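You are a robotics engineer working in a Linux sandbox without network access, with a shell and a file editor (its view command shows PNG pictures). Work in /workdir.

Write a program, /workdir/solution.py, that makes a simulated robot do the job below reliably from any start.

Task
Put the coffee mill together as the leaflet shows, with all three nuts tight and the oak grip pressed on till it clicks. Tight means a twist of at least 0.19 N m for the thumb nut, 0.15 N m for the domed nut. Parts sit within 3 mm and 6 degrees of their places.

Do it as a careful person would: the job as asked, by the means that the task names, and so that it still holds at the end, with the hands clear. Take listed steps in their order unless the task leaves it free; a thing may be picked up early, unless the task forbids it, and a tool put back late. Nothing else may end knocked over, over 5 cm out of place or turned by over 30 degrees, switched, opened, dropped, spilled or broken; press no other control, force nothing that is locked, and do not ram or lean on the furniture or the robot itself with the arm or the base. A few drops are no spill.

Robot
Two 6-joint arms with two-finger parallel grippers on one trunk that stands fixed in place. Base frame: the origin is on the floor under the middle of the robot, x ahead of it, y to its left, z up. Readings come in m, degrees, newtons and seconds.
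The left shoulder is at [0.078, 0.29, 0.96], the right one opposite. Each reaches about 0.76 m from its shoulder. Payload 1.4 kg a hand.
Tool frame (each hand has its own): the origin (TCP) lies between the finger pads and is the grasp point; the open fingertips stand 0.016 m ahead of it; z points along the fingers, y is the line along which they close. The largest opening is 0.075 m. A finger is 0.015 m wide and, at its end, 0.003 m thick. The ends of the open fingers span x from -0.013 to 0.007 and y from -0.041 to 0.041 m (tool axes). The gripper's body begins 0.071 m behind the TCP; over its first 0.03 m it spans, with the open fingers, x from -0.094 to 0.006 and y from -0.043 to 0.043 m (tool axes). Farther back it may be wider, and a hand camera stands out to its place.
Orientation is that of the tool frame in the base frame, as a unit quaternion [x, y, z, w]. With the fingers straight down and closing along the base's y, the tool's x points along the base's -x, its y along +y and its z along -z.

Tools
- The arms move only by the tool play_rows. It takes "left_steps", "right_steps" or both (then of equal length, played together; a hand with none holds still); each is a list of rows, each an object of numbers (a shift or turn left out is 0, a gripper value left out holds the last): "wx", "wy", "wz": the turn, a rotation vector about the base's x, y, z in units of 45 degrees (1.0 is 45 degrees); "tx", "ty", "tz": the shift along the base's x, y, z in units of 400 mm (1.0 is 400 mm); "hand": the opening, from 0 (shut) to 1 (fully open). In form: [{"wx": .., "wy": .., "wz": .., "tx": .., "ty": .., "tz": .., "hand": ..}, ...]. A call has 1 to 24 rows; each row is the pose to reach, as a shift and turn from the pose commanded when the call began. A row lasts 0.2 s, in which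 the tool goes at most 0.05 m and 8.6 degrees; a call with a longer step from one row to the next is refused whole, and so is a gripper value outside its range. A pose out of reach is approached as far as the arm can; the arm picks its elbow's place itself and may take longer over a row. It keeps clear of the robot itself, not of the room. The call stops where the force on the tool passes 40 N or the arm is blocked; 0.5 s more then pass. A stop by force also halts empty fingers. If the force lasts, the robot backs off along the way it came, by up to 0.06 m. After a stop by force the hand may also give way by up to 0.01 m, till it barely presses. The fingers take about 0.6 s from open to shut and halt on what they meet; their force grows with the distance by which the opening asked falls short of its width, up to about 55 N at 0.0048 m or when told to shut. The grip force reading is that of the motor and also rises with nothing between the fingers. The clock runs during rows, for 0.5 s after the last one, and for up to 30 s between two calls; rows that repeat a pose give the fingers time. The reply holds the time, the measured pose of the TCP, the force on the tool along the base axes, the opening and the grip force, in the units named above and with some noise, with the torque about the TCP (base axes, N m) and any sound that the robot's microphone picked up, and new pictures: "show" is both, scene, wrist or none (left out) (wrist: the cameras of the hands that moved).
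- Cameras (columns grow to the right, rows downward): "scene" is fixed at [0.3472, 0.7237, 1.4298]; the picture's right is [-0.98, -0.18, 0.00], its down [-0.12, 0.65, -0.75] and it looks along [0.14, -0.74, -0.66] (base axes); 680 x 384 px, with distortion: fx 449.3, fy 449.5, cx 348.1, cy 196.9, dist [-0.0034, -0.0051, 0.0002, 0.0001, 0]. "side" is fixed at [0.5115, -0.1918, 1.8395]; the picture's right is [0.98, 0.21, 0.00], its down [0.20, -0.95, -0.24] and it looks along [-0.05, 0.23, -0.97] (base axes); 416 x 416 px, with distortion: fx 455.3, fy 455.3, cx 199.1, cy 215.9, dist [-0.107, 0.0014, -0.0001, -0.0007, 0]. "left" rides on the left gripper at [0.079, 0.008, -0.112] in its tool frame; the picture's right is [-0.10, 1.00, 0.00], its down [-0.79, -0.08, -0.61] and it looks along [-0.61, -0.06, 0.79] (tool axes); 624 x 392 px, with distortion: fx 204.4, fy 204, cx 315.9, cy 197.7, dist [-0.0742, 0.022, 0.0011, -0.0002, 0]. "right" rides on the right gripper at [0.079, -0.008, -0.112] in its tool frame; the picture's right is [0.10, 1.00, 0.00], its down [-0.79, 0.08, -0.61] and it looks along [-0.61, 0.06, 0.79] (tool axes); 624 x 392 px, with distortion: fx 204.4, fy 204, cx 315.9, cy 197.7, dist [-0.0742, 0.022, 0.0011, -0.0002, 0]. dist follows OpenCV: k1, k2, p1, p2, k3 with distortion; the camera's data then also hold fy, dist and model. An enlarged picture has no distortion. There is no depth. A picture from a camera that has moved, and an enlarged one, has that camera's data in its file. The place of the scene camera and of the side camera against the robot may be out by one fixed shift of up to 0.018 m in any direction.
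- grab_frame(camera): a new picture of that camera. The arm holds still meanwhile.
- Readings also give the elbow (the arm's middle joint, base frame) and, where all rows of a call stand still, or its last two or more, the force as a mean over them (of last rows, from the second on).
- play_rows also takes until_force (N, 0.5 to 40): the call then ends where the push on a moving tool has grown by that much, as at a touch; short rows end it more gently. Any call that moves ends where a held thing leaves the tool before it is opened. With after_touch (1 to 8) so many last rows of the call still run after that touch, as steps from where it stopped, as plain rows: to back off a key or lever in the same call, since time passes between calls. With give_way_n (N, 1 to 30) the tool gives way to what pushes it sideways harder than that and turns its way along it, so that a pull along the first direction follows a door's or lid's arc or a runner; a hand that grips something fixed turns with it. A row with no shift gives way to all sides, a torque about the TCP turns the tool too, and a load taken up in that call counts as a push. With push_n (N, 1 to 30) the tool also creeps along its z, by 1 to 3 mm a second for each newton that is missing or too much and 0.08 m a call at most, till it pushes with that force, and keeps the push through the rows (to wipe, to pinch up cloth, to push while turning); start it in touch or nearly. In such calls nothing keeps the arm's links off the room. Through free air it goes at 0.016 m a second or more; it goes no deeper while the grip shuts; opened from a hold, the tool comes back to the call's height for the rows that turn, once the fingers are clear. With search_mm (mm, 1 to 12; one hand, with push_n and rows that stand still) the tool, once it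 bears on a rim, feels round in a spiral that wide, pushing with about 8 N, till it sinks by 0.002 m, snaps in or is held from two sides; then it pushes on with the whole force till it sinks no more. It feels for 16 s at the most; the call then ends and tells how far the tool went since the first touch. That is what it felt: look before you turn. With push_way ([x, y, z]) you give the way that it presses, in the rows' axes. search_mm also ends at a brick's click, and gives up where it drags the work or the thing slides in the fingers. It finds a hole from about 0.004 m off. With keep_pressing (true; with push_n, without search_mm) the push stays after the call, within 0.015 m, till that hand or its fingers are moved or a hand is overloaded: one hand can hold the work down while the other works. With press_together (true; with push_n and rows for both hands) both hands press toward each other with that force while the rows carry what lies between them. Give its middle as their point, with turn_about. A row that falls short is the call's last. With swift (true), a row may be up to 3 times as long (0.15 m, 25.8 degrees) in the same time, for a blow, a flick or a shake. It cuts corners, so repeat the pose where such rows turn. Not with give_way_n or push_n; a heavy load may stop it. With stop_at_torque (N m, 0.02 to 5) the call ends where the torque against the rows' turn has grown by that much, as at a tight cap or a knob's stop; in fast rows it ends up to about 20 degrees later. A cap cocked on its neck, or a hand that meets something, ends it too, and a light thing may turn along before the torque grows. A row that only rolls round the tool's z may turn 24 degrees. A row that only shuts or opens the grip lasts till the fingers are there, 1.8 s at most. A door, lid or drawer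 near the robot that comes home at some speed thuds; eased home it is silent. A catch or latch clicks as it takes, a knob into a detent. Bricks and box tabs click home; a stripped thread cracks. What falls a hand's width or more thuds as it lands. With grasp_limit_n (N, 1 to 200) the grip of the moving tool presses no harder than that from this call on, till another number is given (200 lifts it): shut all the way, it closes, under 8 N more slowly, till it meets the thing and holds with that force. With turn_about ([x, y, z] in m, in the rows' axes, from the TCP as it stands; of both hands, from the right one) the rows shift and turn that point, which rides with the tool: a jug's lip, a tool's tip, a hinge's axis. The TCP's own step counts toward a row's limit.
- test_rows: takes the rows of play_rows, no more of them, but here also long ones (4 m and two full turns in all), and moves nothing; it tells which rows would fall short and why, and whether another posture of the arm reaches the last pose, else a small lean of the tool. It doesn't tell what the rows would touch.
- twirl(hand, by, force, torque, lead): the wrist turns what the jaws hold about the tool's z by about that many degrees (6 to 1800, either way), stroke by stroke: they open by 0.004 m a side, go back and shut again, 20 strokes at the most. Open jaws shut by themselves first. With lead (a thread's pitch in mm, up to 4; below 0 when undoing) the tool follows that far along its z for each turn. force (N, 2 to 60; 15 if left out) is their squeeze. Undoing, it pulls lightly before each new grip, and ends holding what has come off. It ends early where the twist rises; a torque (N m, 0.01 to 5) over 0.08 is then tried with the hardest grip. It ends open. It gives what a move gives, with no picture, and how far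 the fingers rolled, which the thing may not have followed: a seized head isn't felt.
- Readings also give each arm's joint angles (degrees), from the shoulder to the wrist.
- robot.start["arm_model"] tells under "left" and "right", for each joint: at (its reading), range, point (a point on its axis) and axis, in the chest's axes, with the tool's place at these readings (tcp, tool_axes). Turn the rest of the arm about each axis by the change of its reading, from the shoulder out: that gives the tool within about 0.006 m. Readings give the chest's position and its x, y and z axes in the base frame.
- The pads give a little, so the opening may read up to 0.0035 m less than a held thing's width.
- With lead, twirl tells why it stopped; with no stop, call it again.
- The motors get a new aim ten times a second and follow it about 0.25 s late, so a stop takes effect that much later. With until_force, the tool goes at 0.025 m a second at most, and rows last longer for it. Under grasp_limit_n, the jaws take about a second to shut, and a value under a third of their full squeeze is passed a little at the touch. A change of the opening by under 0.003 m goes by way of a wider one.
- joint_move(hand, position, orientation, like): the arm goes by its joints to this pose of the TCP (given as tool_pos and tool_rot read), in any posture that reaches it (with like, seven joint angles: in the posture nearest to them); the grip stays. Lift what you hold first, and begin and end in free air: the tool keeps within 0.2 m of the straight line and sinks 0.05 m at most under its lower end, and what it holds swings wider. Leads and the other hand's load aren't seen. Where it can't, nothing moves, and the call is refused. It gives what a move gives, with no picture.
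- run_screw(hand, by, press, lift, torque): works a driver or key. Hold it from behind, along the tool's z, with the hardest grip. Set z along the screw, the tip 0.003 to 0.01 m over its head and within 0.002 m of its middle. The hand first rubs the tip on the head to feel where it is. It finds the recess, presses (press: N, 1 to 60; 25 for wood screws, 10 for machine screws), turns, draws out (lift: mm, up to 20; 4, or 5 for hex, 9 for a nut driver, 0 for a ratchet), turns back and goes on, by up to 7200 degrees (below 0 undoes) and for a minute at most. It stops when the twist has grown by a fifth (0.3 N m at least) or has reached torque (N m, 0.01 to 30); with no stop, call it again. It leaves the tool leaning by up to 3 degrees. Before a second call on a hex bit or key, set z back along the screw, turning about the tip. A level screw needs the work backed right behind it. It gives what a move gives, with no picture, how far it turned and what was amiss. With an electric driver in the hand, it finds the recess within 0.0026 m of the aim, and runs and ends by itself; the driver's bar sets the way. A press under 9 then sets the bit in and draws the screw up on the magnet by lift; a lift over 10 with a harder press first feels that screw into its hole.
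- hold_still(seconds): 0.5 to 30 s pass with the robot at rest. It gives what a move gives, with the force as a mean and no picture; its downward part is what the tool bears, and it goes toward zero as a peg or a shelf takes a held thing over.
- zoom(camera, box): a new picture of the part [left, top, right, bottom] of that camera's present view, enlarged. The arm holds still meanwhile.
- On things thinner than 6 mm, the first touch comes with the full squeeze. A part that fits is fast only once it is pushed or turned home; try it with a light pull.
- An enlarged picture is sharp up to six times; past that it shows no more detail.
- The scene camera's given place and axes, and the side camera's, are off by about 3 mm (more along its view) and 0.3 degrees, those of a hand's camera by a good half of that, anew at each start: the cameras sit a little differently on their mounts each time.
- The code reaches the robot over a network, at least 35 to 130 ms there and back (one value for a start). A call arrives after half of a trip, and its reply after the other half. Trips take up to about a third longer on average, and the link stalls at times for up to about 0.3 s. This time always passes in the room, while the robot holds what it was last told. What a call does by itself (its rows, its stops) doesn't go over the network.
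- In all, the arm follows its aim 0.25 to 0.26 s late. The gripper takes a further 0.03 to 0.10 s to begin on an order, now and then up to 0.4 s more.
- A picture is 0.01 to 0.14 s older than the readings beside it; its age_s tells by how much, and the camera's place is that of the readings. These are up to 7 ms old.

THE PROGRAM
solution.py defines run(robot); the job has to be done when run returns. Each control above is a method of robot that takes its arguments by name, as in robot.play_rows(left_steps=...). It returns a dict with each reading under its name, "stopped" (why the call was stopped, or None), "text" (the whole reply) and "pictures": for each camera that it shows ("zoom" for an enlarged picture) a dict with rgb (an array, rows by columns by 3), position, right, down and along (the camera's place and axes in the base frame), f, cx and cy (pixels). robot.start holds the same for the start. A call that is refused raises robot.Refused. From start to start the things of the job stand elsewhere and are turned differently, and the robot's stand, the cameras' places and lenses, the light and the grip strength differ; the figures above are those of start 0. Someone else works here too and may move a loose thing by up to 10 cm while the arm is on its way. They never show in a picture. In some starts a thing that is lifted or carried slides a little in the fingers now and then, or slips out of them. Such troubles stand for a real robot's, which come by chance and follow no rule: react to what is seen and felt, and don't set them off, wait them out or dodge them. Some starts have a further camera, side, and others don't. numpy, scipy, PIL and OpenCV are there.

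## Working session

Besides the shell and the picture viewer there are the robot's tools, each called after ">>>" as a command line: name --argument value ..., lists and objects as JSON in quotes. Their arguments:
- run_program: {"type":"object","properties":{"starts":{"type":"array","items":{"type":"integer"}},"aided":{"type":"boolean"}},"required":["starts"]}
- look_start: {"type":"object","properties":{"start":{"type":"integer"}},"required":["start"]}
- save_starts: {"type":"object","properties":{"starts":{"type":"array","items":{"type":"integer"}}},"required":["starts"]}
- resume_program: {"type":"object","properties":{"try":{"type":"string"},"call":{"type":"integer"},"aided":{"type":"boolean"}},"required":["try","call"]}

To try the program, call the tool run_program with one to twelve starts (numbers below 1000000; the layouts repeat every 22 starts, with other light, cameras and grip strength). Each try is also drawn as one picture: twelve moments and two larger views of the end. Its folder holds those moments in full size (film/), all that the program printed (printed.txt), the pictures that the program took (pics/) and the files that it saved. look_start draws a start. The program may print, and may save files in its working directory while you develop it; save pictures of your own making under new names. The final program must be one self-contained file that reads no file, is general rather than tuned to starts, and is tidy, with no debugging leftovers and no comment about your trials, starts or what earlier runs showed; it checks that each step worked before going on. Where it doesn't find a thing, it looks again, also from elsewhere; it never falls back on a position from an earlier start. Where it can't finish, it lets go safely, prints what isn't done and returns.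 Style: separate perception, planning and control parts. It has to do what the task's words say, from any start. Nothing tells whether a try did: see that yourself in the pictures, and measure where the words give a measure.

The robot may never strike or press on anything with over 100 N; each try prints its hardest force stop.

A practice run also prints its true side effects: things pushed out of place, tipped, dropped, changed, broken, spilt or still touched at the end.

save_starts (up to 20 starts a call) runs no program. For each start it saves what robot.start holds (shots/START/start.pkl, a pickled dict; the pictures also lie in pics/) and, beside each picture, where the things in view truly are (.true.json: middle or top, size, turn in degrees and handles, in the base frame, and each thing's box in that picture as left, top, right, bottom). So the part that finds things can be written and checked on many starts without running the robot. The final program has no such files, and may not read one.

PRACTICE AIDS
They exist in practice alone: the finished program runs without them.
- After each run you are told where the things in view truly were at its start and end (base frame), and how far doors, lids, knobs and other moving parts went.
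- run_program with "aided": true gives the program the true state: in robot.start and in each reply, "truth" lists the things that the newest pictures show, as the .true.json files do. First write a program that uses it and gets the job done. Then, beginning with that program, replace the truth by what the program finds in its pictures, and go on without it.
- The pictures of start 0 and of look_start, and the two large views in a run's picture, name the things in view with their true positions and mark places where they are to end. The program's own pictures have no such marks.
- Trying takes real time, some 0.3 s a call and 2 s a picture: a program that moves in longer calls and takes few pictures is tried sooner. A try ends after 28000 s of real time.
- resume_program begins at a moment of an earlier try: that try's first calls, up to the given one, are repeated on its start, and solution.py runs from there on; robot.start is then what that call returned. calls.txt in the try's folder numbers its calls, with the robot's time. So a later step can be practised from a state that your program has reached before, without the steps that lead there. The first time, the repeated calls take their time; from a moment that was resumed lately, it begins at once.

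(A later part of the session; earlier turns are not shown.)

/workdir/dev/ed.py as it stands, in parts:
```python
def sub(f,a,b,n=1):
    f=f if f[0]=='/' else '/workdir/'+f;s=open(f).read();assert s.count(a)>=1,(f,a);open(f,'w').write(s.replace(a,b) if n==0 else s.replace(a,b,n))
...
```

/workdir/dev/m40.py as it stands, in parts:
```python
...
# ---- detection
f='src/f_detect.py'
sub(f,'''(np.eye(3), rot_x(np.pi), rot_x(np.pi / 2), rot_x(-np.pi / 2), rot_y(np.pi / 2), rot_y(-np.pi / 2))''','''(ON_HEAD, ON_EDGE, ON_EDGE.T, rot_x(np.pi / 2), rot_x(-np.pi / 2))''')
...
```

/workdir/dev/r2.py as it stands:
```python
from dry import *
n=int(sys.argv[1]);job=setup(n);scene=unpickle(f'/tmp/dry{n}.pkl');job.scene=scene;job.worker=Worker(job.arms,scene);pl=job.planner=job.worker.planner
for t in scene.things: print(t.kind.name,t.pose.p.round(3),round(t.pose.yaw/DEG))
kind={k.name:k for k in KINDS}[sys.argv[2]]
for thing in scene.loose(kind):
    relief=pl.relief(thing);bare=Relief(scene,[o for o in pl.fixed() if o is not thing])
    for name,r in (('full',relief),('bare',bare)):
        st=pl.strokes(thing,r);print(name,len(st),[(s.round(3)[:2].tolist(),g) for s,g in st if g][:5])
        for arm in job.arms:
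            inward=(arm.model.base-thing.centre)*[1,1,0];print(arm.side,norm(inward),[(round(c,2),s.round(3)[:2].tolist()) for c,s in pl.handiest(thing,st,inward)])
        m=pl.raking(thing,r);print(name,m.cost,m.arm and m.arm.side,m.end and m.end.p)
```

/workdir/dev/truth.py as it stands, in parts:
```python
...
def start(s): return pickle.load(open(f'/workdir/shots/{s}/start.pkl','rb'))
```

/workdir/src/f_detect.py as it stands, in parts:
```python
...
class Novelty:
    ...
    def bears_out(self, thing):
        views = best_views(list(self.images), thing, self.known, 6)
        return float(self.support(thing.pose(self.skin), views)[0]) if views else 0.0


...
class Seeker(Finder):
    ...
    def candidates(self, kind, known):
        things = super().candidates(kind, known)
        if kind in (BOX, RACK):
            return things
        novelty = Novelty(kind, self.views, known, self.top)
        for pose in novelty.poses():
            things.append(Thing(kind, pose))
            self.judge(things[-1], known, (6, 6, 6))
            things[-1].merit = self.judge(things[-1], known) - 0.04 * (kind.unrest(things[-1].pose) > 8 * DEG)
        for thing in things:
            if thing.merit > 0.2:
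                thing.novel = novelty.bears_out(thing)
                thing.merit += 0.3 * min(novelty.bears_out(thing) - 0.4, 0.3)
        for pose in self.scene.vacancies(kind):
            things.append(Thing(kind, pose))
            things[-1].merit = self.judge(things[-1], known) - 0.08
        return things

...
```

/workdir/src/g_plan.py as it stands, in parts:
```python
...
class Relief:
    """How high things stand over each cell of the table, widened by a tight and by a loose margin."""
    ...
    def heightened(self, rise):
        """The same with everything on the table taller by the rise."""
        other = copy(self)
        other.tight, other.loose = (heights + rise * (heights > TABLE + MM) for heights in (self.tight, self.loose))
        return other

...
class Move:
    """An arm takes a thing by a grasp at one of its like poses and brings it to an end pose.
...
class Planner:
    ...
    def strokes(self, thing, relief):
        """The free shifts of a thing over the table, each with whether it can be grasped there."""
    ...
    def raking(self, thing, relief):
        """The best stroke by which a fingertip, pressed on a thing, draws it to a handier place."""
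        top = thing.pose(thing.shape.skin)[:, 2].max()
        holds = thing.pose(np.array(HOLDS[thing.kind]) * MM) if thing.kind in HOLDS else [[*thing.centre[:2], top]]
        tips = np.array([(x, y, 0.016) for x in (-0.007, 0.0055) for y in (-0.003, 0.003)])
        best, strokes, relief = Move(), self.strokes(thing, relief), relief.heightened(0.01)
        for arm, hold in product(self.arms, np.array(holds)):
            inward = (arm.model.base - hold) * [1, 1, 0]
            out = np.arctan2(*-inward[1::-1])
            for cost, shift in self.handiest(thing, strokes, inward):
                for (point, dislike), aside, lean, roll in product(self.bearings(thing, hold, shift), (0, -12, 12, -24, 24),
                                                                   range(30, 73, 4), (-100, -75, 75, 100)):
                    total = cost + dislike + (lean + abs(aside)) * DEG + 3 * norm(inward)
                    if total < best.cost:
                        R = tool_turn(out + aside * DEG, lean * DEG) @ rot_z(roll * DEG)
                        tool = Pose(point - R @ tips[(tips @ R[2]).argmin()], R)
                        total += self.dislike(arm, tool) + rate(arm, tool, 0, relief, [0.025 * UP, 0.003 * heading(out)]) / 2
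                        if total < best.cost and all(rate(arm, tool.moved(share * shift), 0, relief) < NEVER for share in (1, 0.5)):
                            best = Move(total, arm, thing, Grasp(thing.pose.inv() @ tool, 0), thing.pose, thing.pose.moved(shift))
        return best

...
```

```bash
cd /workdir; cat src/h_arm.py; sed -n 1,270p src/i_skills.py
```

```text
from g_plan import *


# ======================================================================================
# Control: one arm
# ======================================================================================

class Lost(Trouble):
    """A thing is not where it was thought to be. It may have been carried on by a shift before it fell."""

    def __init__(self, thing, shift=0):
        super().__init__(f"the {thing.kind.name} is not where it was")
        self.thing, self.way = thing, (thing.centre, thing.centre + shift)


def paces(step, pace):
    """How many rows a shift and turn take."""
    return int(max(norm(step[:3]), norm(step[3:]) / (170 * DEG)) / pace) + 1


class Arm:
    """Moves an arm and takes its pictures.

    The joints trail their aims by their friction, so each aim leads its goal in the way of travel."""

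    FRICTION = np.array([0.23, 0.65, 0.35, 0.15, 0.22, 0.22]) * DEG
    WIDEST = 0.075
    SHORT = "out of reach"

    def __init__(self, robot, side):
        self.robot, self.side = robot, side
        self.calibration = Calibration(side, robot.start)
        self.model = self.calibration.arm
        self.lens = robot.start["pictures"][side]
        self.load, self.hold, self.width = None, None, 0.0
        self.read(robot.start)
        self.goal = self.aim = self.q

    def read(self, reply):
        self.reply = reply
        self.q = self.model.joints(reply)
        self.opening = reply[self.side + "_opening"]
        self.force = np.array(reply[self.side + "_force"])
        self.twist = reply[self.side + "_ft_torque"][2]
        if self.load:
            if self.opening < 0.5 * self.width:
                status(self, 'SLIPPED')
                thing, self.load = self.load, None
                self.lose_aim()
                raise Lost(thing, (self.tool @ self.hold).p - thing.pose.p)
            self.load.pose = self.tool @ self.hold

    def call(self, name, **arguments):
        try:
            return getattr(self.robot, name)(**arguments)
        except self.robot.Refused as refusal:
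            self.lose_aim()
            raise Trouble(f"the robot refused: {refusal}") from refusal

    @property
    def tool(self):
        return self.calibration.tool(self.q)

    @property
    def wanted(self):
        return self.calibration.tool(self.goal)

    def station(self, degrees):
        """Joint angles that are given for the right arm, mirrored for the left."""
        return np.array(degrees) * DEG * [self.model.sign, 1, 1, 1, self.model.sign, self.model.sign]

    def between(self, a, b, pace):
        """Joint angles from a to b, in steps no longer than the pace."""
        n = max(paces(self.model.jacobian(q) @ (b - a), pace) for q in (a, (a + b) / 2, b))
        return [a + (b - a) * k / n for k in range(1, n + 1)]

    def play(self, path, opening=None, pace=0.045, rest=1, touching=False, **options):
        """Run through a list of joint goals. Returns why the robot stopped early, or None."""
        moving = np.ptp([self.goal, *path], axis=0) > 0.04 * DEG
        longest = 0.144 if options.get("swift") else 0.048
        aims, lead = [self.aim], np.zeros(6)
        for goal in path or [self.goal]:
            lead = np.sign(goal - self.goal) * self.FRICTION * moving
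            if len(aims) == 1 and pace < 0.02:
                aims += self.between(self.aim, self.goal + lead, longest)
            for q in self.between(self.goal, goal, pace):
                aims += self.between(aims[-1], q + lead, longest)
            self.goal = goal
        aims = aims[1:] + aims[-1:] * rest
        for first in range(0, len(aims), 24):
            origin, rows = self.model.forward(self.aim), []
            for self.aim in aims[first:first + 24]:
                step = origin.step_to(self.model.forward(self.aim)) / np.repeat([0.4, 45 * DEG], 3)
                rows.append(dict(zip(("tx", "ty", "tz", "wx", "wy", "wz"), step.tolist())))
                if opening is not None:
                    rows[-1]["hand"] = float(np.clip(opening / self.WIDEST, 0, 1))
            self.read(self.call("play_rows", **{self.side + "_steps": rows}, **options))
            stop = self.reply["stopped"] or (self.SHORT if self.SHORT in self.reply["text"] else None)
            if stop:
                status(self, 'STOP')
                if self.load:
                    self.read(self.call("hold_still", seconds=1.0))
                self.lose_aim()
                return stop
        if not touching:
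            miss = self.q - self.goal
            self.aim = self.aim + np.where(np.abs(miss) > self.FRICTION, miss, 0.5 * miss * moving)
            self.goal = self.q
        return None

    def lose_aim(self):
        self.goal = self.aim = self.q

    def line(self, *poses, pace=0.04, **options):
        """Carry the tool along straight lines."""
        path, here = [], self.wanted
        for pose in poses:
            step = here.step_to(pose)
            n = paces(step, pace)
            path += [self.calibration.joints(here.nudged(step * k / n)) for k in range(1, n + 1)]
            here = pose
        if any(q is None for q in path):
            raise Trouble("the arm does not reach")
        return self.play(path, pace=1.1 * pace, **options)

    def settle(self, pose, within, pace):
        """Go to a pose in free air, and once or twice more if the tool comes to rest off it."""
        for _ in range(3):
            self.line(pose, pace=pace)
            if norm(self.tool.p - pose.p) < within:
                return

    def wrist_step(self, point, shift, turn):
        """The change of the wrist's joints that shifts a point sideways and turns it about the upright."""
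        J = (carry(point - self.tool.p) @ self.model.jacobian(self.q))[[0, 1, 5], 3:] * [[1], [1], [0.05]]
        return np.r_[0, 0, 0, np.linalg.solve(J.T @ J + 5e-5 * np.eye(3), J.T @ [*shift[:2], 0.05 * turn])]

    def nudge(self, point, shift, turn=0.0, **options):
        """Make a small move with the wrist, whose friction is least."""
        return self.play([self.goal + self.wrist_step(point, shift, turn)], **options)

    def grip(self, opening, force=200, touching=True):
        return self.play([], opening, touching=touching, grasp_limit_n=force)

    def view(self, picture):
        return View.of(picture, self.calibration.camera(self.q), gripper(self.tool, self.opening))

    def look(self, points=None, most=6.0):
        """A picture, enlarged to the points if there are any."""
        if points is None:
            return self.view(self.call("grab_frame", camera=self.side)["pictures"][self.side])
        size = np.array(self.lens["rgb"].shape[1::-1])
        c = self.calibration.camera(self.q).local(points)
        c = np.clip(c[:, :2] / np.maximum(c[:, 2:], 0.02), -1.6, 1.6)
        square = (c ** 2).sum(1, keepdims=True)
        k1, k2 = self.lens["dist"][:2]
        pixels = np.clip(c * (1 + k1 * square + k2 * square ** 2) * self.lens["f"] + [self.lens["cx"], self.lens["cy"]], 0, size)
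        box = size * np.clip((np.ptp(pixels, axis=0) / size).max(), 1 / most, 1)
        corner = np.clip((pixels.min(0) + pixels.max(0) - box) / 2, 0, size - box)
        return self.zoom([int(x) for x in (*corner, *(corner + box))])

    def zoom(self, box):
        return self.view(self.call("zoom", camera=self.side, box=box)["pictures"]["zoom"])
from h_arm import *


# ======================================================================================
# Control: skills
# ======================================================================================

def surround(bodies, margin):
    corners = np.concatenate([body.pose(body.shape.corners[::3]) for body in bodies])
    return np.concatenate([corners + way for way in margin * np.r_[np.eye(3), -np.eye(3)]])


class Worker:
    """What the arms can do with the things of a scene. One arm works while the other is parked."""

    SURE, FAINT = 0.4, 0.26
    PECKS = np.array([(0, 0), (0, 0), (1, 0), (-0.5, 0.9), (-0.5, -0.9), (0, 0), (0, 0)]) * MM
    DRAWER_RISES, REAR = np.array([1.2, 2.2, 0.4, 3]) * MM, (0, 0.116, 0)
    SQUARE_TURNS = np.array([0, 0, 14, -14, 28, -28, 44]) * DEG

    def __init__(self, arms, scene):
        self.arms, self.scene, self.planner = arms, scene, Planner(scene, arms)

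    # ---- Looking ----

    def idle(self, arm):
        return self.arms[1 - self.arms.index(arm)]

    def sight(self, arm, bodies, cov, margin, view=None):
        view = view or arm.look(surround(bodies, margin))
        fit = Fit(bodies, cov, [CHEST, *self.scene.without(*bodies)]).locate(view)
        trace(view, fit, bodies[0].kind.name)
        return fit

    def side_view(self, arm, thing):
        """A picture of a thing at the mill from the idle arm, put in place by the mill; or None."""
        other, box = self.idle(arm), self.scene.box
        goal = self.planner.lookout(other, arm)
        if np.abs(other.q - goal).max() > 8 * DEG:
            self.travel(other, goal, Arm.WIDEST)
        lid = box.pose([(x, y, LID * MM) for x in (-0.07, 0.07) for y in (-0.07, 0.07)])
        view = other.look(np.r_[surround([thing], 0.03), lid])
        view.riders += gripper(arm.tool, arm.opening)
        fit = self.sight(other, [part for part in self.scene.mill if part is not thing], spread(4, 0.3), 0, view)
        view.move_to(box.pose @ fit.pose.inv() @ view.pose)
        return view if fit.quality > self.SURE else None

    def sight_twice(self, arm, thing, cov):
        """Fit a thing at the mill to the pictures of both arms: one alone tells its depth poorly."""
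        near = arm.look(surround([thing], 0.008))
        fit = self.sight(arm, [thing], cov, 0, near)
        side = self.side_view(arm, thing)
        if side is None or fit.quality < self.SURE:
            return fit
        ray = unit(fit.pose(thing.shape.centre) - near.pose.p)
        doubt = spread(0.5, 1.5) + block_diag(np.outer(ray, ray) * (3 * MM) ** 2, np.zeros((3, 3)))
        both = Fit([Body(thing.shape, fit.pose)], doubt, fit.others).slide(side).refine([near, side], 3, 3)
        trace(side, both, 'both')
        return both if both.quality > self.SURE else fit

    def watch(self, arm, thing, slack):
        """Look at a thing at rest, which lies within about the slack (mm) of its supposed place, unless it is hidden."""
        if thing is self.scene.box:
            return self.watch_mill(arm, slack)
        sway = 4 if thing.kind.upset(thing.pose) else 0.4
        for doubt in (slack, slack + 6):
            view = arm.look(surround([thing], 3 * doubt * MM))
            if view.sees(thing.pose(thing.shape.skin), self.scene.without(thing)).mean() < 0.25:
                return
            fit = self.sight(arm, [thing], spread([doubt, doubt, slack / 2], [sway, sway, doubt]), 0, view)
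            colour = off_colour(fit.pose(thing.shape.skin), COLOURS[thing.kind], [view], [*fit.bodies, *fit.others])
            log('  colour', colour)
            if fit.quality > self.SURE + 0.1 * (doubt == slack) and colour < 6:
                thing.pose = fit.pose
                return
        if self.scene.doubts(thing) < 2:
            raise Lost(thing)

    def watch_mill(self, arm, slack, points=np.zeros((0, 3))):
        """Look at the mill, in a picture that also shows the points. Returns that view."""
        for doubt in (slack, 8, 25):
            view = arm.look(np.r_[surround(self.scene.mill, doubt * MM), points])
            fit = self.sight(arm, [part for part in self.scene.mill if part.kind not in (CRANK, GRIP)],
                             spread(doubt, [0.4 + doubt / 12] * 2 + [doubt / 2]), 0, view)
            if fit.quality > self.SURE + 0.1:
                self.scene.move_mill(fit.pose)
                return view
        raise Lost(self.scene.box)

    def watch_load(self, arm, at_mill=False):
        """See how the load sits in the fingers; it may have slid. Returns whether it was seen."""
        thing, fits = arm.load, []
        for shift, turn in (([1.5, 1, 1.5], [1.5, 3, 1.5]), ([5, 1, 5], [3, 12, 3])):
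            cov = spread(shift, turn, arm.tool.R, thing.pose.p - arm.tool.p)
            fits.append(self.sight_twice(arm, thing, cov) if at_mill else self.sight(arm, [thing], cov, 0.005 + 2 * shift[0] * MM))
            if fits[0].quality > 0.55:
                break
        fit = fits[-1] if fits[-1].quality > fits[0].quality + 0.05 else fits[0]
        if fit.quality > self.SURE:
            thing.pose, arm.hold = fit.pose, arm.tool.inv() @ fit.pose
        return fit.quality > self.SURE

    def check_load(self, arm, at_mill=False):
        if not self.watch_load(arm, at_mill):
            raise Trouble(f"the {arm.load.kind.name} is not seen in the fingers")

    # ---- Travelling ----

    def travel(self, arm, goal, opening=None, least=None):
        load = arm.load and arm.hold(arm.load.shape.skin)
        least = least or (0.03 if arm.load else 0.06)
        for _ in range(3):
            path = route(arm, goal, max(opening or 0, arm.opening), self.planner.relief(arm.load), load, least)
            stop = arm.play(path, opening)
            status(arm, 'travel')
            if stop != Arm.SHORT:
                break
        if stop:
            raise Trouble(f"the {arm.side} arm was stopped: {stop}")

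    def park(self, arm):
        goal = arm.station(PARK)
        if norm(arm.tool.p - arm.calibration.tool(goal).p) > 0.03:
            self.travel(arm, goal)

    def reach(self, arm, tool, opening=None):
        goal = arm.calibration.joints(tool)
        if goal is None:
            raise Trouble(f"the {arm.side} arm does not reach")
        self.park(self.idle(arm))
        self.travel(arm, goal, opening)

    # ---- Taking and leaving ----

    def close_on(self, move):
        """Put the fingers round a thing and shut them."""
        arm, thing, grasp = move.arm, move.thing, move.grasp
        thing.pose = move.start
        back = standoff(thing, thing.pose @ grasp.tool)
        self.reach(arm, (thing.pose @ grasp.tool).moved(back), grasp.width + SPARE)
        self.watch(arm, thing, 4)
        if norm(move.start.step_to(thing.pose) * [1, 1, 1, 0, 0, 0.05]) > 0.01:
            raise Trouble(f"the {thing.kind.name} has moved")
        tool = thing.pose @ grasp.tool
        arm.line(tool.moved(back), tool.moved(unit(back) * max(norm(back) - 0.016, 0.012)), pace=0.015)
        self.watch(arm, thing, 1.5)
        arm.settle(thing.pose @ grasp.tool, 1.7 * MM, 0.008)
        log('  off', (arm.tool.inv() @ thing.pose @ grasp.tool).p / MM)
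        hold = arm.tool.inv() @ thing.pose
        arm.grip(0, thing.kind.squeeze)
        status(arm, 'grip')
        if abs(arm.opening + 1.5 * MM - grasp.width) > max(4 * MM, 0.25 * grasp.width * grasp.rough):
            self.planner.shunned.append((arm, arm.tool))
            self.let_go(arm, thing, grasp.width + SPARE)
            raise Lost(thing)
        arm.load, arm.hold, arm.width = thing, hold, arm.opening

    def take(self, move):
        arm, thing = move.arm, move.thing
        self.close_on(move)
        arm.line(*[arm.wanted.moved(shift) for shift in self.planner.lift_off(thing)], pace=0.01)
        status(arm, 'lift')
        self.check_load(arm)

    def let_go(self, arm, thing, opening, back=None):
        arm.load = None
        arm.grip(opening)
        arm.lose_aim()
        arm.line(arm.tool.moved(standoff(thing, arm.tool) if back is None else back), pace=0.015)

    def leave(self, move):
        """Put the load down on the table."""
        arm, thing = move.arm, move.thing
        self.reach(arm, move.end.moved(0.023 * UP) @ arm.hold.inv())
        self.watch_load(arm)
        arm.line(move.end.moved(0.004 * UP) @ arm.hold.inv(), pace=0.01)
        arm.line(move.end.moved(-0.004 * UP) @ arm.hold.inv(), pace=0.003, touching=True)
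        status(arm, 'down')
        self.let_go(arm, thing, move.grasp.width + SPARE)
        thing.pose = thing.kind.settled(thing.pose)
        self.watch(arm, thing, 2)
        thing.pose = thing.kind.settled(thing.pose)

    def rake(self, move):
        """Press the shut fingertips on a thing and draw it over the table."""
        arm, thing, shift = move.arm, move.thing, move.end.p - move.start.p

        def at(up):
            return (thing.pose @ move.grasp.tool).moved(up * UP)

        self.planner.shunned.append((arm, at(0)))
        self.reach(arm, at(0.025), 0)
        self.watch(arm, thing, 4)
        arm.line(at(0.01), pace=0.01)
        self.watch(arm, thing, 1.5)
        arm.settle(at(0.004), 1.5 * MM, 0.005)
        arm.line(at(-0.014), pace=0.004, touching=True)
        status(arm, 'pressed')
        arm.line(at(-0.014).moved(shift), pace=0.005, touching=True)
        status(arm, 'raked')
        thing.pose = thing.pose.moved((arm.tool.p - at(0).p) * [1, 1, 0])
        arm.lose_aim()
        arm.line(arm.tool.moved(0.03 * UP), pace=0.01)
        self.watch(arm, thing, 5)
        thing.pose = thing.kind.settled(thing.pose)

    def shift(self, move):
        """Bring a thing to another place on the table."""
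        log('SHIFT', move.thing.kind.name, move.cost, move.arm.side, 'rake' * (move.grasp.width == 0), move.start.p, move.end.p,
            'lean', np.arccos(-(move.start @ move.grasp.tool).R[2, 2] * 0.99999) / DEG, 'tilt', move.end.tilt / DEG)
        if move.grasp.width == 0:
            self.rake(move)
        else:
            self.take(move)
            self.leave(move)

    def free_hand(self, arm):
        """Put what the arm holds, if anything, on a free place of the table."""
        if arm.load:
            move = self.planner.setting_down(arm)
            if not move.arm:
                raise Trouble(f"there is no room to put the {arm.load.kind.name} down")
            self.leave(move)

    def lower(self, arm):
        """Let go of what the arm holds, if anything, on whatever lies beneath it."""
        if arm.load:
            heights, skin = self.planner.relief(arm.load).heights, arm.load.pose(arm.load.shape.skin)
            arm.line(arm.tool.moved(-UP * max((skin[:, 2] - heights[FLOOR.index(skin)]).min(), 0)), pace=0.01, touching=True)
            self.let_go(arm, arm.load, arm.opening + SPARE)

    def drag(self, move):
        """Slide the box over the table."""
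        arm, box = move.arm, move.thing
        if not arm:
            raise Trouble("no hand can take hold of the box")
        self.close_on(move)
        start, step = box.pose, box.pose.step_to(move.end)
        try:
            arm.line(*[start.nudged(step * share).moved(0.002 * UP) @ arm.hold.inv() for share in np.linspace(0.1, 1, 10)],
                     pace=0.012, touching=True)
            arm.line(arm.wanted.nudged(box.pose.step_to(move.end) * [1, 1, 0, 0, 0, 1]), pace=0.006, touching=True)
            status(arm, 'dragged')
        finally:
            self.let_go(arm, box, move.grasp.width + SPARE)
            self.scene.move_mill(BOX.settled(box.pose))
        self.watch_mill(arm, 3)
        log('  box off goal', box.pose.step_to(move.end) / np.repeat([MM, DEG], 3))

    # ---- Fitting ----

    def align(self, arm, place, within, point=(0, 0, 0)):
        """Bring the load to a pose in the box's frame, minding most a point of it."""
        thing, box, mark = arm.load, self.scene.box, Pose(point)
        for _ in range(8):
            miss = (thing.pose @ mark).step_to(box.pose @ place @ mark)
            log('  miss', miss / np.repeat([MM, DEG], 3))
            if norm(miss[3:]) > 1.6 * DEG or norm(miss[:3]) > 4 * MM:
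                arm.line(box.pose @ place @ arm.hold.inv(), pace=0.005)
            elif norm(miss[:2]) > within:
                arm.nudge(thing.pose(point), miss[:3], miss[5])
            else:
                return

    def sink(self, arm, depth, pace):
        arm.line(arm.wanted.moved(-self.scene.box.pose.R[:, 2] * depth), pace=pace, touching=True)

    def height(self, thing):
        return self.scene.box.pose.local(thing.pose.p)[2]
```

```bash
cd /workdir; cat >> dev/r2.py <<'EOF'
    for h in (0.006,0.003,0):
        _h=Relief.heightened;Relief.heightened=lambda s,r:_h(s,h)
        m=pl.raking(thing,relief);print(h,m.cost,m.arm and m.arm.side,m.end and m.end.p-m.start.p,m.arm and (m.start@m.grasp.tool).R[:,2]);Relief.heightened=_h
EOF
dev/py r2.py 3 bridge | tail -3; sed -n '/def strokes/,/def raking/p' /tmp/src_c11/g_plan.py
```

```text
0.006 6.783002415788223 left [-0.03  0.01  0.  ] [ 0.82 -0.39 -0.41]
0.003 6.590728564956626 left [-0.04  0.04  0.  ] [ 0.74 -0.18 -0.64]
0 6.004120136793643 left [-0.06  0.06  0.  ] [ 0.77 -0.02 -0.64]
    def strokes(self, thing, out, space):
        """The free shifts that take a thing against the azimuth out, with their costs, the cheapest first."""
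        skin, shifts = thing.pose(thing.shape.skin[::2]), []
        for way, length in product(np.arange(-45, 46, 15) * DEG, (0.03, 0.055, 0.08)):
            shift = -length * heading(out + way)
            if min(space[FLOOR.index(skin + share * shift)].min() for share in (0.3, 0.6, 1)) > 0.003:
                off = 1 - self.scene.top[FLOOR.index(skin + shift)].mean()
                shifts.append((2.5 - 20 * length * np.cos(way) + 2 * way ** 2 + off, shift))
        return sorted(shifts, key=lambda pair: pair[0])

    @staticmethod
    def bearings(thing, hold, azimuth):
        """Where a fingertip may bear on a thing, with the costs: over its far edge or, if it is light, on its top."""
        along, across, up = ((thing.pose(thing.shape.skin) - hold) @ rot_z(azimuth)).T
        edge = along[(np.abs(across) < 0.007) & (up > -0.005)].max(initial=0)
        return [(hold + (edge + 0.007) * heading(azimuth), 0)] + [(hold, 1)] * (thing.kind not in HOLDS)

    def raking(self, thing, relief):
```

```bash
cd /workdir; sed -n 270,602p src/i_skills.py
```

```text
    def thread(self, arm, place, gate, seat):
        """Pass the load's foot through an opening; where it meets the rim, look again and try beside, or turned."""
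        thing, box, aligned = arm.load, self.scene.box, place.R
        for attempt, (offset, turn) in enumerate(zip(self.PECKS, self.SQUARE_TURNS)):
            if gate == SQUARE * MM:
                offset, place.R = 0, rot_z(turn) @ aligned
            above = Pose([*place.p[:2] + offset, gate + 0.003], place.R)
            arm.line(box.pose @ above @ arm.hold.inv(), pace=0.006)
            self.watch_mill(arm, 1)
            if thing.kind is GRIP:
                place.p[:2] = self.watch_pin(arm)[:2]
                above.p[:2] = place.p[:2] + offset
            if attempt:
                self.check_load(arm, at_mill=True)
            self.align(arm, above, seat.play)
            self.sink(arm, self.height(thing) - max(gate - 0.008, seat.rest - 0.003), 0.002)
            short = self.height(thing) - gate
            status(arm, f'gate {short / MM:.1f} at {(box.pose.local(thing.pose.p) - place.p)[:2] / MM}')
            if short < -min(4 * MM, 0.55 * (gate - seat.rest)):
                return
            arm.line(arm.tool.moved(0.004 * UP), pace=0.004)
        self.planner.shunned.append((arm, box.pose @ place @ arm.hold.inv()))
        arm.line(arm.tool.moved((seat.over + 0.014 - self.height(thing)) * UP), pace=0.006)
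        raise Trouble(f"the {thing.kind.name} does not go in")

    def insert(self, move, seat):
        """Thread the load through its gates and leave it where it comes to rest."""
        arm, thing, box = move.arm, move.thing, self.scene.box
        place = box.pose.inv() @ move.end
        over = Pose([*place.p[:2], seat.over + 0.014], place.R)
        self.reach(arm, box.pose @ over @ arm.hold.inv())
        self.watch_mill(arm, 3)
        self.check_load(arm, at_mill=True)
        slid, through = move.grasp.tool.step_to(arm.hold.inv()), Pose([*place.p[:2], max(seat.gates[-1] - 0.006, seat.rest + 0.002)], place.R)
        if norm(slid[:3]) > 6 * MM or norm(slid[3:]) > 8 * DEG:
            log('SLID', slid / np.repeat([MM, DEG], 3))
            if rate(arm, box.pose @ through @ arm.hold.inv(), move.grasp.width + 8 * MM, self.planner.relief(thing)) == NEVER:
                raise Trouble(f"the {thing.kind.name} has slid in the fingers")
        arm.line(box.pose @ over.moved(-0.006 * UP) @ arm.hold.inv(), pace=0.004)
        if seat.over > seat.gates[0]:
            self.align(arm, over.moved(-0.006 * UP), 1.5 * MM)
        for gate in seat.gates:
            self.thread(arm, place, gate, seat)
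        self.sink(arm, box.pose.local((arm.wanted @ arm.hold).p)[2] - seat.rest + 0.003, 0.005)
        status(arm, f'home {(self.height(thing) - seat.rest) / MM:.1f}')
        if thing.kind is GRIP:
            self.press(arm)
        self.let_go(arm, thing, move.grasp.width + 8 * MM)
        self.confirm(arm, thing, seat, place)

    def confirm(self, arm, thing, seat, place):
        """Check that a part has come to rest in its seat."""
        box, rest = self.scene.box, seat.rest
        if thing.kind is GRIP:
            place.p[:2], rest = box.pose.local(self.crank_at(self.watch_crank(arm))([PIN * MM, 0, 0]))[:2], place.p[2]
        thing.pose = box.pose @ Pose([*place.p[:2], rest], place.R)
        miss = self.inspect(arm, thing, place)
        loose = 4 * MM if thing.kind is GRIP else 1.5 * MM if seat.twist else 0
        if norm(miss[:2]) > 3 * MM + loose or not -4 * MM < miss[2] < rest - place.p[2] + 4 * MM:
            raise Trouble(f"the {thing.kind.name} is not in its place")
        self.scene.seated[seat] = thing

    def watch_square(self, arm):
        """See how the spindle's square stands."""
        spindle = self.scene.first(SPINDLE)
        top = Body(SPINDLE_TOP, spindle.pose)
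        self.watch_mill(arm, 1)
        views = [view for view in (arm.look(surround([top], 0.008)), self.side_view(arm, top)) if view]
        turns = np.arange(0, 90, 7.5) * DEG
        fits = [[Fit([Body(SPINDLE_TOP, spindle.pose @ upright((0, 0, 0), turn))], spread(0.7, [0.5, 0.5, 0.5]),
                     self.scene.without(spindle)).locate(view) for view in views] for turn in turns]
        merits = np.array([np.mean([fit.quality for fit in pair]) for pair in fits])
        log('SQUARE', np.array([[fit.quality for fit in pair] for pair in fits]).T, (self.scene.box.pose.inv() @ spindle.pose).yaw / DEG)
        for view, fit in zip(views, fits[merits.argmax()]): trace(view, fit, 'square')
        if merits.max() > merits[0] + 0.04:
            spindle.pose = spindle.pose @ upright((0, 0, 0), turns[merits.argmax()])

    def press(self, arm):
        """Press the load down till it is heard to click, or yields no more."""
        for _ in range(8):
            self.sink(arm, 0.003, 0.002)
            status(arm, f'press {self.height(arm.load) / MM:.1f}')
            if any(sound in arm.reply["text"] for sound in ("snap", "click")):
                return self.sink(arm, 0.003, 0.002)

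    def inspect(self, arm, thing, place):
        """Measure how far a part lies from its place in the box's frame."""
        box, before = self.scene.box, self.scene.box.pose.inv() @ thing.pose
        self.watch_mill(arm, 2)
        thing.pose = box.pose @ before
        fits = []
        for shift in ([0.7, 0.7, 2], [2, 2, 10]):
            fits.append(self.sight_twice(arm, thing, spread(shift, [1, 5 if thing.kind is CRANK else 1, 3], thing.pose.R)))
            if fits[-1].quality > self.SURE:
                break
        fit = fits[-1] if fits[-1].quality > self.SURE else fits[0]
        if fit.quality < self.FAINT:
            raise Lost(thing)
        thing.pose = fit.pose
        miss = place.step_to(box.pose.inv() @ thing.pose)
        log('  SEATED', thing.kind.name, miss / np.repeat([MM, DEG], 3))
        return miss

    def advance(self, arm, place, depths):
        """Carry the drawer on from a pose in the box's frame, step by step till it lags. Returns how far it got."""
        box, drawer = self.scene.box, arm.load
        for depth in depths:
            arm.line(box.pose @ place.moved([0, depth, 0]) @ arm.hold.inv(), pace=0.005)
            gone = box.pose.local(drawer.pose.p)[1] - place.p[1]
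            status(arm, f'advance {depth / MM:.0f} rear {box.pose.local(drawer.pose(self.REAR)) / MM} front {box.pose.local(drawer.pose.p)[::2] / MM}')
            if gone < depth - 0.005:
                break
        return gone

    def slide_drawer(self, move):
        """Feel for the ledge of the box with the drawer's rear end, and slide it most of the way in just clear of that."""
        arm, drawer, box = move.arm, move.thing, self.scene.box
        out = Planner.DRAWER_OUT
        over = Pose(out.p + 0.005 * UP, rot_x(-0.7 * DEG))
        self.reach(arm, box.pose @ over.moved([0, -0.004, 0.025]) @ arm.hold.inv())
        self.check_load(arm)
        self.watch_mill(arm, 3)
        for rise in self.DRAWER_RISES:
            arm.line(box.pose @ over @ arm.hold.inv(), pace=0.007)
            self.watch_mill(arm, 1)
            self.align(arm, over, 1.2 * MM, self.REAR)
            self.sink(arm, box.pose.local(drawer.pose(self.REAR))[2] - (LEDGE - 2.5) * MM, 0.003)
            status(arm, f'ledge {box.pose.local(drawer.pose(self.REAR)) / MM}')
            ledge = np.clip(box.pose.local(drawer.pose(self.REAR))[2], (LEDGE - 1) * MM, (LEDGE + 1.5) * MM)
            gone = self.advance(arm, Pose([*out.p[:2], ledge + rise]), np.array([0, 5, 11, 18, 28, 42, 60, 83]) * MM)
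            if gone > 0.035:
                break
            self.check_load(arm)
        else:
            self.planner.shunned.append((arm, box.pose @ Planner.DRAWER_IN @ arm.hold.inv()))
            arm.line(box.pose @ over @ arm.hold.inv(), box.pose @ over.moved([0, -0.004, 0.01]) @ arm.hold.inv(), pace=0.007)
            raise Trouble("the drawer does not enter the box")
        self.watch_mill(arm, 2)
        self.let_go(arm, drawer, move.grasp.width + 8 * MM, -0.05 * arm.tool.R[:, 2])
        drawer.pose = box.pose @ Pose([0, box.pose.local(drawer.pose.p)[1], out.p[2]])
        self.scene.seated[SEATS[0]] = drawer

    def push_drawer(self, drawer):
        """Push the drawer home by its knob, each time a little harder."""
        box, home = self.scene.box, SEATS[0].pose
        for beyond in (0.014, 0.02, 0.026, 0.032):
            clear = home.p[1] - box.pose.local(drawer.pose.p)[1] + 0.012
            move = self.planner.pushing(box.pose, self.planner.relief(drawer), clear)
            arm = move.arm
            if not arm:
                raise Trouble("no arm can push the drawer home")

            def at(out, up=0.0):
                return box.pose @ home.moved([0, -out, up]) @ move.grasp.tool

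            self.reach(arm, at(clear, 0.05), 0)
            self.watch_mill(arm, 2)
            arm.line(at(clear), pace=0.012)
            arm.line(at(-beyond), pace=0.005, touching=True)
            status(arm, 'pushed')
            drawer.pose = box.pose @ home
            arm.line(at(0.012), at(0.012, 0.05), pace=0.015)
            self.watch_mill(arm, 3)
            fit = self.sight(arm, [drawer], spread([0.7, 5, 0.7], 0.3, box.pose.R), 0.01)
            log('  DRAWER', home.step_to(box.pose.inv() @ fit.pose)[:3] / MM)
            if fit.quality > self.FAINT:
                drawer.pose = fit.pose
                if box.pose.local(drawer.pose.p)[1] > home.p[1] - 1.6 * MM:
                    return
        raise Trouble("the drawer is not home")

    # ---- Screwing ----

    def wind(self, arm, nut, azimuths):
        """Turn a nut through the azimuths with a light grip. Returns whether it met a twist."""
        foot = nut.pose.p
        arm.line(turning(foot, azimuths[0]), pace=0.01)
        arm.grip(0, 15)
        way = [turning(foot - 0.6 * MM * UP * k / len(azimuths), azimuth) for k, azimuth in enumerate(azimuths)]
        stop = arm.line(*way[1:], pace=0.08, swift=True, touching=True, stop_at_torque=0.12)
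        status(arm, f'wound {self.height(nut) / MM:.1f} twist {arm.twist}')
        return bool(stop) or arm.twist > 0.15

    def wind_back(self, arm, foot, azimuths, to=None):
        """Open the fingers round a nut with its foot there, and turn them to one of the azimuths, as a rule the first."""
        arm.grip(0.036)
        ends = wrap(np.array([azimuth_of(arm.tool), azimuths[0] if to is None else to]) - azimuths.mean()) + azimuths.mean()
        arm.lose_aim()
        if arm.line(*[turning(foot, a) for a in np.linspace(*ends, 10)], pace=0.13, swift=True):
            raise Trouble(f"the {arm.side} hand does not get round the nut")

    def tighten(self, arm, nut, azimuths, twist):
        """Turn on in small steps with the hardest grip. Returns whether the twist was reached."""
        arm.line(turning(nut.pose.p, azimuths[0]), pace=0.01)
        arm.grip(0)
        turned, strained, firm = 0.0, 0.0, 0
        while turned < azimuths[0] - azimuths[-1] and strained < 25 * DEG and firm < 2:
            step = (1.5 if arm.twist > 0.18 else 3) * DEG
            turned, strained = turned + step, strained + step * (arm.twist > 0.23)
            arm.line(turning(nut.pose.p, azimuths[0] - turned), touching=True, rest=3)
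            log('  twist', arm.twist, 'lag', arm.tool.step_to(arm.wanted)[5] / DEG, 'turned', turned / DEG)
            firm = firm + 1 if arm.twist > twist else 0
            if turned > 40 * DEG and arm.twist < 0.1:
                return False
        return firm > 1 or strained >= 25 * DEG

    def watch_nut(self, arm, nut):
        """See the mill, and how far down its thread the nut has got."""
        view = self.watch_mill(arm, 1.5)
        nut.pose = self.sight(arm, [nut], spread([0.1, 0.1, 1], 0.1, self.scene.box.pose.R), 0, view).pose

    def crank_at(self, turn, droop=0.0):
        return self.scene.box.pose @ Pose([0, 0, SHOULDER * MM], rot_z(turn) @ rot_y(droop))

    def watch_crank(self, arm):
        """See the mill, and which way its crank points. Returns the crank's turn in the box's frame."""
        crank, box = self.scene.first(CRANK), self.scene.box
        view = self.watch_mill(arm, 2, np.array([self.crank_at(a)([0.1, 0, 0.03]) for a in range(6)]))
        others = [thing for thing in self.scene.without(crank) if thing.kind is not GRIP]
        fits = [Fit([Body(crank.shape, self.crank_at(turn, droop))], spread(0.7, [0.5, 0.5, 3]), others).refine([view], 6, 3)
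                for turn, droop in np.array([*product(range(0, 360, 4), (0, 8))]) * DEG]
        fit = max(fits, key=lambda fit: fit.quality * min(fit.shown, 60))
        trace(view, fit, 'crank')
        if fit.quality < self.SURE:
            raise Trouble("the crank is not to be seen on the spindle")
        turn = (box.pose.inv() @ fit.pose).yaw
        change = self.crank_at(turn) @ crank.pose.inv()
        for thing in self.scene.mill:
            if thing.kind in (CRANK, GRIP):
                thing.pose = change @ thing.pose
        return turn

    def watch_pin(self, arm):
        """See where the tip of the crank's pin, or the grip on it, is in the box's frame."""
        end, box = self.scene.seated.get(SEATS[-1]) or self.scene.first(CRANK), self.scene.box
        if end.kind is CRANK:
            end.pose = self.crank_at((box.pose.inv() @ end.pose).yaw)
        fit = self.sight_twice(arm, end, spread(0.7, [0.5, 0.5, 2]) if end.kind is CRANK else spread([3, 3, 1], 0.5))
        if fit.quality > self.SURE:
            end.pose = fit.pose
        log('  pin', box.pose.local(end.pose([PIN * MM * (end.kind is CRANK), 0, 0.034])) / MM)
        return box.pose.local(end.pose([PIN * MM, 0, 0.034] if end.kind is CRANK else end.shape.centre))

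    def hover(self, nut):
        """Bring a hand over a nut. Returns the arm, and the azimuths through which it can turn there."""
        arm, azimuths = self.planner.stroke(nut.pose.moved(0.002 * UP), self.planner.relief(nut))
        if len(azimuths) < 7:
            raise Trouble(f"no arm can turn the {nut.kind.name}")
        log('HOVER', arm.side, azimuths[[0, -1]] / DEG)
        self.reach(arm, self.planner.over_nut(arm, nut, azimuths), 0.036)
        self.watch_mill(arm, 3)
        return arm, azimuths

    def descend(self, arm, nut):
        arm.line(turning(nut.pose.p, azimuth_of(arm.tool)), pace=0.01)

    def rise(self, arm, nut, azimuths):
        over = self.planner.over_nut(arm, nut, azimuths)
        self.wind_back(arm, nut.pose.p, azimuths, azimuth_of(over))
        arm.line(over, pace=0.015)

    def screw(self, nut, seat):
        """Run a nut down and tighten it. For the domed nut, the other hand keeps the crank from turning."""
        arm, azimuths = self.hover(nut)
        holder = self.idle(arm)
        self.descend(arm, nut)
        if nut.kind is DOME:
            azimuths = self.brace(holder, arm, azimuths)
        self.wind_back(arm, nut.pose.p, azimuths)
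        for _ in range(500 // len(azimuths)):
            self.watch_nut(arm, nut)
            stiff = self.wind(arm, nut, azimuths)
            self.wind_back(arm, nut.pose.p, azimuths)
            if stiff:
                self.watch_nut(arm, nut)
                if self.height(nut) < seat.pose.p[2] + 3.5 * MM:
                    tight = self.tighten(arm, nut, azimuths, seat.twist)
                    self.wind_back(arm, nut.pose.p, azimuths)
                    if tight:
                        break
        else:
            raise Trouble(f"the {nut.kind.name} does not get tight")
        self.watch_nut(arm, nut)
        log('  TIGHT', self.height(nut) / MM)
        if nut.kind is DOME:
            holder.lose_aim()
            holder.line(holder.tool.moved(-0.06 * holder.tool.R[:, 2]), pace=0.015)
            self.park(holder)
        self.rise(arm, nut, azimuths)
        if nut.kind is DOME:
            self.watch_crank(arm)

    def brace(self, arm, turner, azimuths):
        """Put an arm's shut fingers in the crank's way. Returns the azimuths left to the turning hand."""
        self.watch_crank(turner)
        move, left = self.planner.bracing(arm, turner, azimuths)
        if not move.arm:
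            raise Trouble("no hand can hold the crank")
        log('BRACE', move.cost, move.end.p, move.end.R[:, 2], move.end.R[:, 0], left[[0, -1]] / DEG)
        place = self.scene.box.pose.inv() @ move.end
        self.planner.shunned.append((arm, move.end))
        self.wind_back(turner, self.scene.first(DOME).pose.p, azimuths, left[len(left) // 2])
        mill = self.scene.box.pose
        self.travel(arm, arm.calibration.joints(move.end.moved(-0.06 * move.end.R[:, 2])), 0)
        self.watch_mill(arm, 3)
        arm.settle(self.scene.box.pose @ place, 2 * MM, 0.012)
        status(arm, 'braced')
        self.scene.move_mill(mill)
        return left

    def set_crank(self, within):
        """Turn the tight domed nut, and the crank with it, till the crank points along the bridge to within an angle."""
        nut, end = self.scene.first(DOME), self.scene.seated.get(SEATS[-1]) or self.scene.first(CRANK)
        if abs(np.arctan2(*self.scene.box.pose.local(end.centre)[1::-1])) < within:
            return
        arm, azimuths = self.hover(nut)
        for attempt in range(8):
            turn = self.watch_crank(arm)
            if abs(turn) < 20 * DEG and end.kind is GRIP:
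                turn = np.arctan2(*self.watch_pin(arm)[1::-1])
            log('  crank at', turn / DEG)
            if abs(turn) < within + attempt * 0.15 * DEG:
                return
            turn = min(turn % (2 * np.pi), azimuths[0] - azimuths[-1]) if abs(turn) > 20 * DEG else turn
            first = azimuths.mean() + turn / 2
            self.park(self.idle(arm))
            self.descend(arm, nut)
            self.wind_back(arm, nut.pose.p, azimuths, first)
            arm.grip(0, 15)
            arm.line(*[turning(nut.pose.p, first - a) for a in np.linspace(0, turn, 10)[1:]], pace=0.03, touching=True)
            self.rise(arm, nut, azimuths)
        raise Trouble("the crank does not stay along the bridge")
```

```bash
cd /workdir/dev; cat > m41.py <<'EOF'
from ed import *
f='g_plan.py'
sub(f,'''        best, strokes, relief = Move(), self.strokes(thing, relief), relief.heightened(0.01)
        for arm, hold in product(self.arms, np.array(holds)):
''','''        best, strokes = Move(), self.strokes(thing, relief)
        for (relief, risk), arm, hold in product(((relief.heightened(0.01), 0), (relief.heightened(0.003), 0.7)), self.arms, np.array(holds)):
''')
sub(f,"total = cost + dislike + (lean","total = cost + dislike + risk + (lean")
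sub('f_detect.py',"                thing.novel = novelty.bears_out(thing)\n","")
EOF
cat ed.py; python m41.py; cd ..; (time dev/dd.sh 3 4 5 6 7 8 9 10 11 12 > /tmp/dd0.txt 2>&1) 2>&1 | grep real; grep -v "arccos" /tmp/dd0.txt | cut -c1-120
```

```text
def sub(f,a,b,n=1):
    f=f if f[0]=='/' else '/workdir/'+f;s=open(f).read();assert s.count(a)>=1,(f,a);open(f,'w').write(s.replace(a,b) if n==0 else s.replace(a,b,n))
def cut(f,a,b,new):
    f=f if f[0]=='/' else '/workdir/'+f;s=open(f).read();i=s.index(a);j=s.index(b,i+1) if b else len(s);open(f,'w').write(s[:i]+new+s[j:])
real	3m31.058s
== layout 3
work place 3.85 left [0.4  0.24] -50.00 from [0.39 0.2 ] -50.00
SHIFT domed nut 0.08 left  [0.26 0.07] [0.4  0.42] lean 0.26 tilt 0.00
TROUBLE the bridge is out of reach 
Stopped, as the bridge is out of reach. Not done: fit the bridge, fit the thumb nut, fit the thumb nut, fit the spring, 
cpu 56 sim 202
== layout 5
work place 5.11 left [0.36 0.21] 121.00 from [0.48 0.27] 136.00
SHIFT grind wheel 0.06 left  [0.32 0.22] [0.34 0.05] lean 0.26 tilt 0.00
SHIFT oak grip 0.19 left  [0.41 0.18] [0.4  0.07] lean 0.26 tilt 0.00
SHIFT bridge 3.33 right rake [ 0.71 -0.04 ] [ 0.64 -0.07 ] lean 50.00 tilt 0.00
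SHIFT drawer 1.40 left  [0.2  0.29] [0.49 0.3 ] lean 0.26 tilt 0.00
SHIFT bridge 3.67 right  [ 0.64 -0.07 ] [ 0.4  -0.01 ] lean 50.00 tilt 0.00
The mill is put together.
cpu 38 sim 608
== layout 7
work place 4.03 right [ 0.4  -0.18 ] -119.00 from [ 0.51 -0.21 ] -89.00
SHIFT crank 0.33 right  [ 0.38 -0.22 ] [ 0.49 -0.01 ] lean 10.00 tilt 0.00
The mill is put together.
cpu 33 sim 541
== layout 9
work place 5.53 left [0.4  0.12] -131.00 from [0.51 0.06] -86.00
SHIFT drawer 0.99 left  [0.32 0.24] [0.38 0.49] lean 0.26 tilt 0.00
SHIFT crank 0.66 right  [0.32 0.09] [ 0.28 -0.04 ] lean 10.00 tilt 0.00
SHIFT oak grip 0.18 left  [0.39 0.04] [0.42 0.31] lean 0.26 tilt 0.00
SHIFT spacer 1.84 right  [ 0.5  -0.09  0.75] [ 0.35 -0.01 ] lean 0.26 tilt 0.00
SHIFT ring burr 2.34 left  [0.64 0.08] [0.48 0.28] lean 40.00 tilt 0.00
The mill is put together.
cpu 32 sim 652
== layout 11
work place 4.59 left [0.34 0.06] 177.00 from [0.52 0.03] 177.00
SHIFT crank 0.23 left  [0.39 0.05] [0.41 0.52] lean 0.26 tilt 0.00
SHIFT oak grip 0.10 left  [ 0.38 -0.   ] [0.45 0.2 ] lean 0.26 tilt 0.00
SHIFT thumb nut 0.07 left  [0.33 0.  ] [0.4  0.42] lean 0.26 tilt 0.00
The mill is put together.
cpu 28 sim 613
== layout 4
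work place 3.32 left [0.42 0.15] -89.00 from [0.45 0.14] -89.00
SHIFT spacer 2.21 left  [0.64 0.1 ] [0.38 0.47] lean 40.00 tilt 0.00
SHIFT thumb nut 7.17 left rake [0.76 0.06] [0.72 0.13] lean 62.00 tilt 0.00
The mill is put together.
cpu 47 sim 568
== layout 6
work place 5.97 left [0.4  0.21] -56.00 from [0.5  0.09] -41.00
SHIFT drawer 0.82 left  [0.26 0.1 ] [0.47 0.43] lean 0.26 tilt 0.00
SHIFT hopper 0.83 left  [0.38 0.3 ] [0.34 0.4 ] lean 28.00 tilt 0.00
SHIFT ring burr 1.64 left  [0.5  0.27] [0.5  0.31] lean 0.26 tilt 0.00
SHIFT oak grip 0.34 left  [0.44 0.21] [0.37 0.34] lean 0.26 tilt 0.00
SHIFT bridge 1.55 right  [ 0.59 -0.21 ] [0.42 0.04] lean 20.00 tilt 0.00
The mill is put together.
cpu 34 sim 626
== layout 8
work place 4.60 left [0.4  0.12] -90.00 from [0.51 0.06] -90.00
SHIFT bridge 1.79 left  [ 0.34 -0.04 ] [0.38 0.45] lean 0.26 tilt 0.00
SHIFT crank 0.50 right  [0.36 0.1 ] [ 0.34 -0.03 ] lean 10.00 tilt 0.00
SHIFT oak grip 1.16 left  [ 0.63 -0.02 ] [0.42 0.37] lean 50.00 tilt 0.00
SHIFT collar 4.21 left rake [ 0.68 -0.05 ] [ 0.61 -0.01 ] lean 58.00 tilt 0.00
The mill is put together.
cpu 53 sim 663
== layout 10
work place 4.85 left [0.36 0.15] -143.00 from [0.5  0.04] -98.00
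SHIFT drawer 1.01 left  [0.32 0.26] [0.38 0.46] lean 0.26 tilt 0.00
SHIFT crank 0.48 left  [0.38 0.06] [0.54 0.29] lean 20.00 tilt 0.00
The mill is put together.
cpu 30 sim 591
== layout 12
work place 4.34 left [0.4  0.24] 122.00 from [0.46 0.16] 137.00
SHIFT ring burr 1.81 left  [0.57 0.26] [0.38 0.45] lean 10.00 tilt 0.00
SHIFT domed nut 0.23 left  [0.56 0.11] [0.37 0.08] lean 20.00 tilt 0.00
SHIFT spacer 6.41 left  [0.75 0.05] [0.34 0.07] lean 62.00 tilt 0.00
The mill is put together.
cpu 31 sim 581Traceback (most recent call last):
  File "/workdir/dev/m41.py", line 3, in <module>
    sub(f,'''        best, strokes, relief = Move(), self.strokes(thing, relief), relief.heightened(0.01)
    ~~~^^^^^^^^^^^^^^^^^^^^^^^^^^^^^^^^^^^^^^^^^^^^^^^^^^^^^^^^^^^^^^^^^^^^^^^^^^^^^^^^^^^^^^^^^^^^^^^^^^
            for arm, hold in product(self.arms, np.array(holds)):
            ^^^^^^^^^^^^^^^^^^^^^^^^^^^^^^^^^^^^^^^^^^^^^^^^^^^^^
    ''','''        best, strokes = Move(), self.strokes(thing, relief)
    ^^^^^^^^^^^^^^^^^^^^^^^^^^^^^^^^^^^^^^^^^^^^^^^^^^^^^^^^^^^^^^^^^^
            for (relief, risk), arm, hold in product(((relief.heightened(0.01), 0), (relief.heightened(0.003), 0.7)), self.arms, np.array(holds)):
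            ^^^^^^^^^^^^^^^^^^^^^^^^^^^^^^^^^^^^^^^^^^^^^^^^^^^^^^^^^^^^^^^^^^^^^^^^^^^^^^^^^^^^^^^^^^^^^^^^^^^^^^^^^^^^^^^^^^^^^^^^^^^^^^^^^^^^^^
    ''')
    ^^^^
  File "/workdir/dev/ed.py", line 2, in sub
    f=f if f[0]=='/' else '/workdir/'+f;s=open(f).read();assert s.count(a)>=1,(f,a);open(f,'w').write(s.replace(a,b) if n==0 else s.replace(a,b,n))
                                          ~~~~^^^
FileNotFoundError: [Errno 2] No such file or directory: '/workdir/g_plan.py'
```

```bash
cd /workdir/dev; sed -i "s#f='g_plan.py'#f='src/g_plan.py'#; s#sub('f_detect.py'#sub('src/f_detect.py'#" m41.py; python m41.py; cd ..; (time dev/dd.sh 3 13 14 15 16 17 18 19 20 21 > /tmp/dd0.txt 2>&1) 2>&1 | grep real; grep -v "arccos" /tmp/dd0.txt | cut -c1-120 | grep -v "SHIFT.*lean [0-4]\?[0-9]\.[0-9]* tilt 0"
```

```text
real	3m9.447s
== layout 3
work place 3.85 left [0.4  0.24] -50.00 from [0.39 0.2 ] -50.00
SHIFT spacer 2.70 left  [0.63 0.11] [0.38 0.05] lean 54.00 tilt 0.00
SHIFT bridge 7.92 left rake [0.78 0.16] [0.76 0.18] lean 50.00 tilt 0.00
The mill is put together.
cpu 56 sim 608
== layout 14
work place 5.24 left [0.4  0.21] -135.00 from [0.51 0.06] -90.00
The mill is put together.
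cpu 27 sim 576
== layout 16
work place 5.75 left [0.34 0.09] 97.00 from [0.57 0.1 ] 52.00
The mill is put together.
cpu 27 sim 621
== layout 18
work place 5.60 left [0.4  0.12] -130.00 from [0.56 0.07] -100.00
SHIFT thumb nut 4.81 left rake [0.72 0.01] [0.65 0.05] lean 54.00 tilt 0.00
The mill is put together.
cpu 46 sim 628
== layout 20
work place 4.27 right [0.3  0.03] 133.00 from [0.42 0.11] 133.00
The mill is put together.
cpu 31 sim 610
== layout 13
work place 3.98 left [0.42 0.18] -59.00 from [0.42 0.17] -44.00
The mill is put together.
cpu 31 sim 550
== layout 15
work place 4.78 left [0.42 0.15] -90.00 from [0.51 0.06] -90.00
SHIFT ring burr 2.59 left  [0.67 0.18] [0.46 0.32] lean 50.00 tilt 0.00
The mill is put together.
cpu 28 sim 605
== layout 17
work place 4.36 right [0.3  0.06] -17.00 from [0.46 0.12] -47.00
The mill is put together.
cpu 30 sim 599
== layout 19
work place 4.63 left [0.4  0.18] -91.00 from [0.44 0.16] -46.00
SHIFT spacer 3.22 left  [0.7  0.05] [0.48 0.29] lean 60.00 tilt 0.00
The mill is put together.
cpu 32 sim 554
== layout 21
work place 4.94 right [0.28 0.03] -1.00 from [ 0.54 -0.19 ] -46.00
The mill is put together.
cpu 36 sim 623
```

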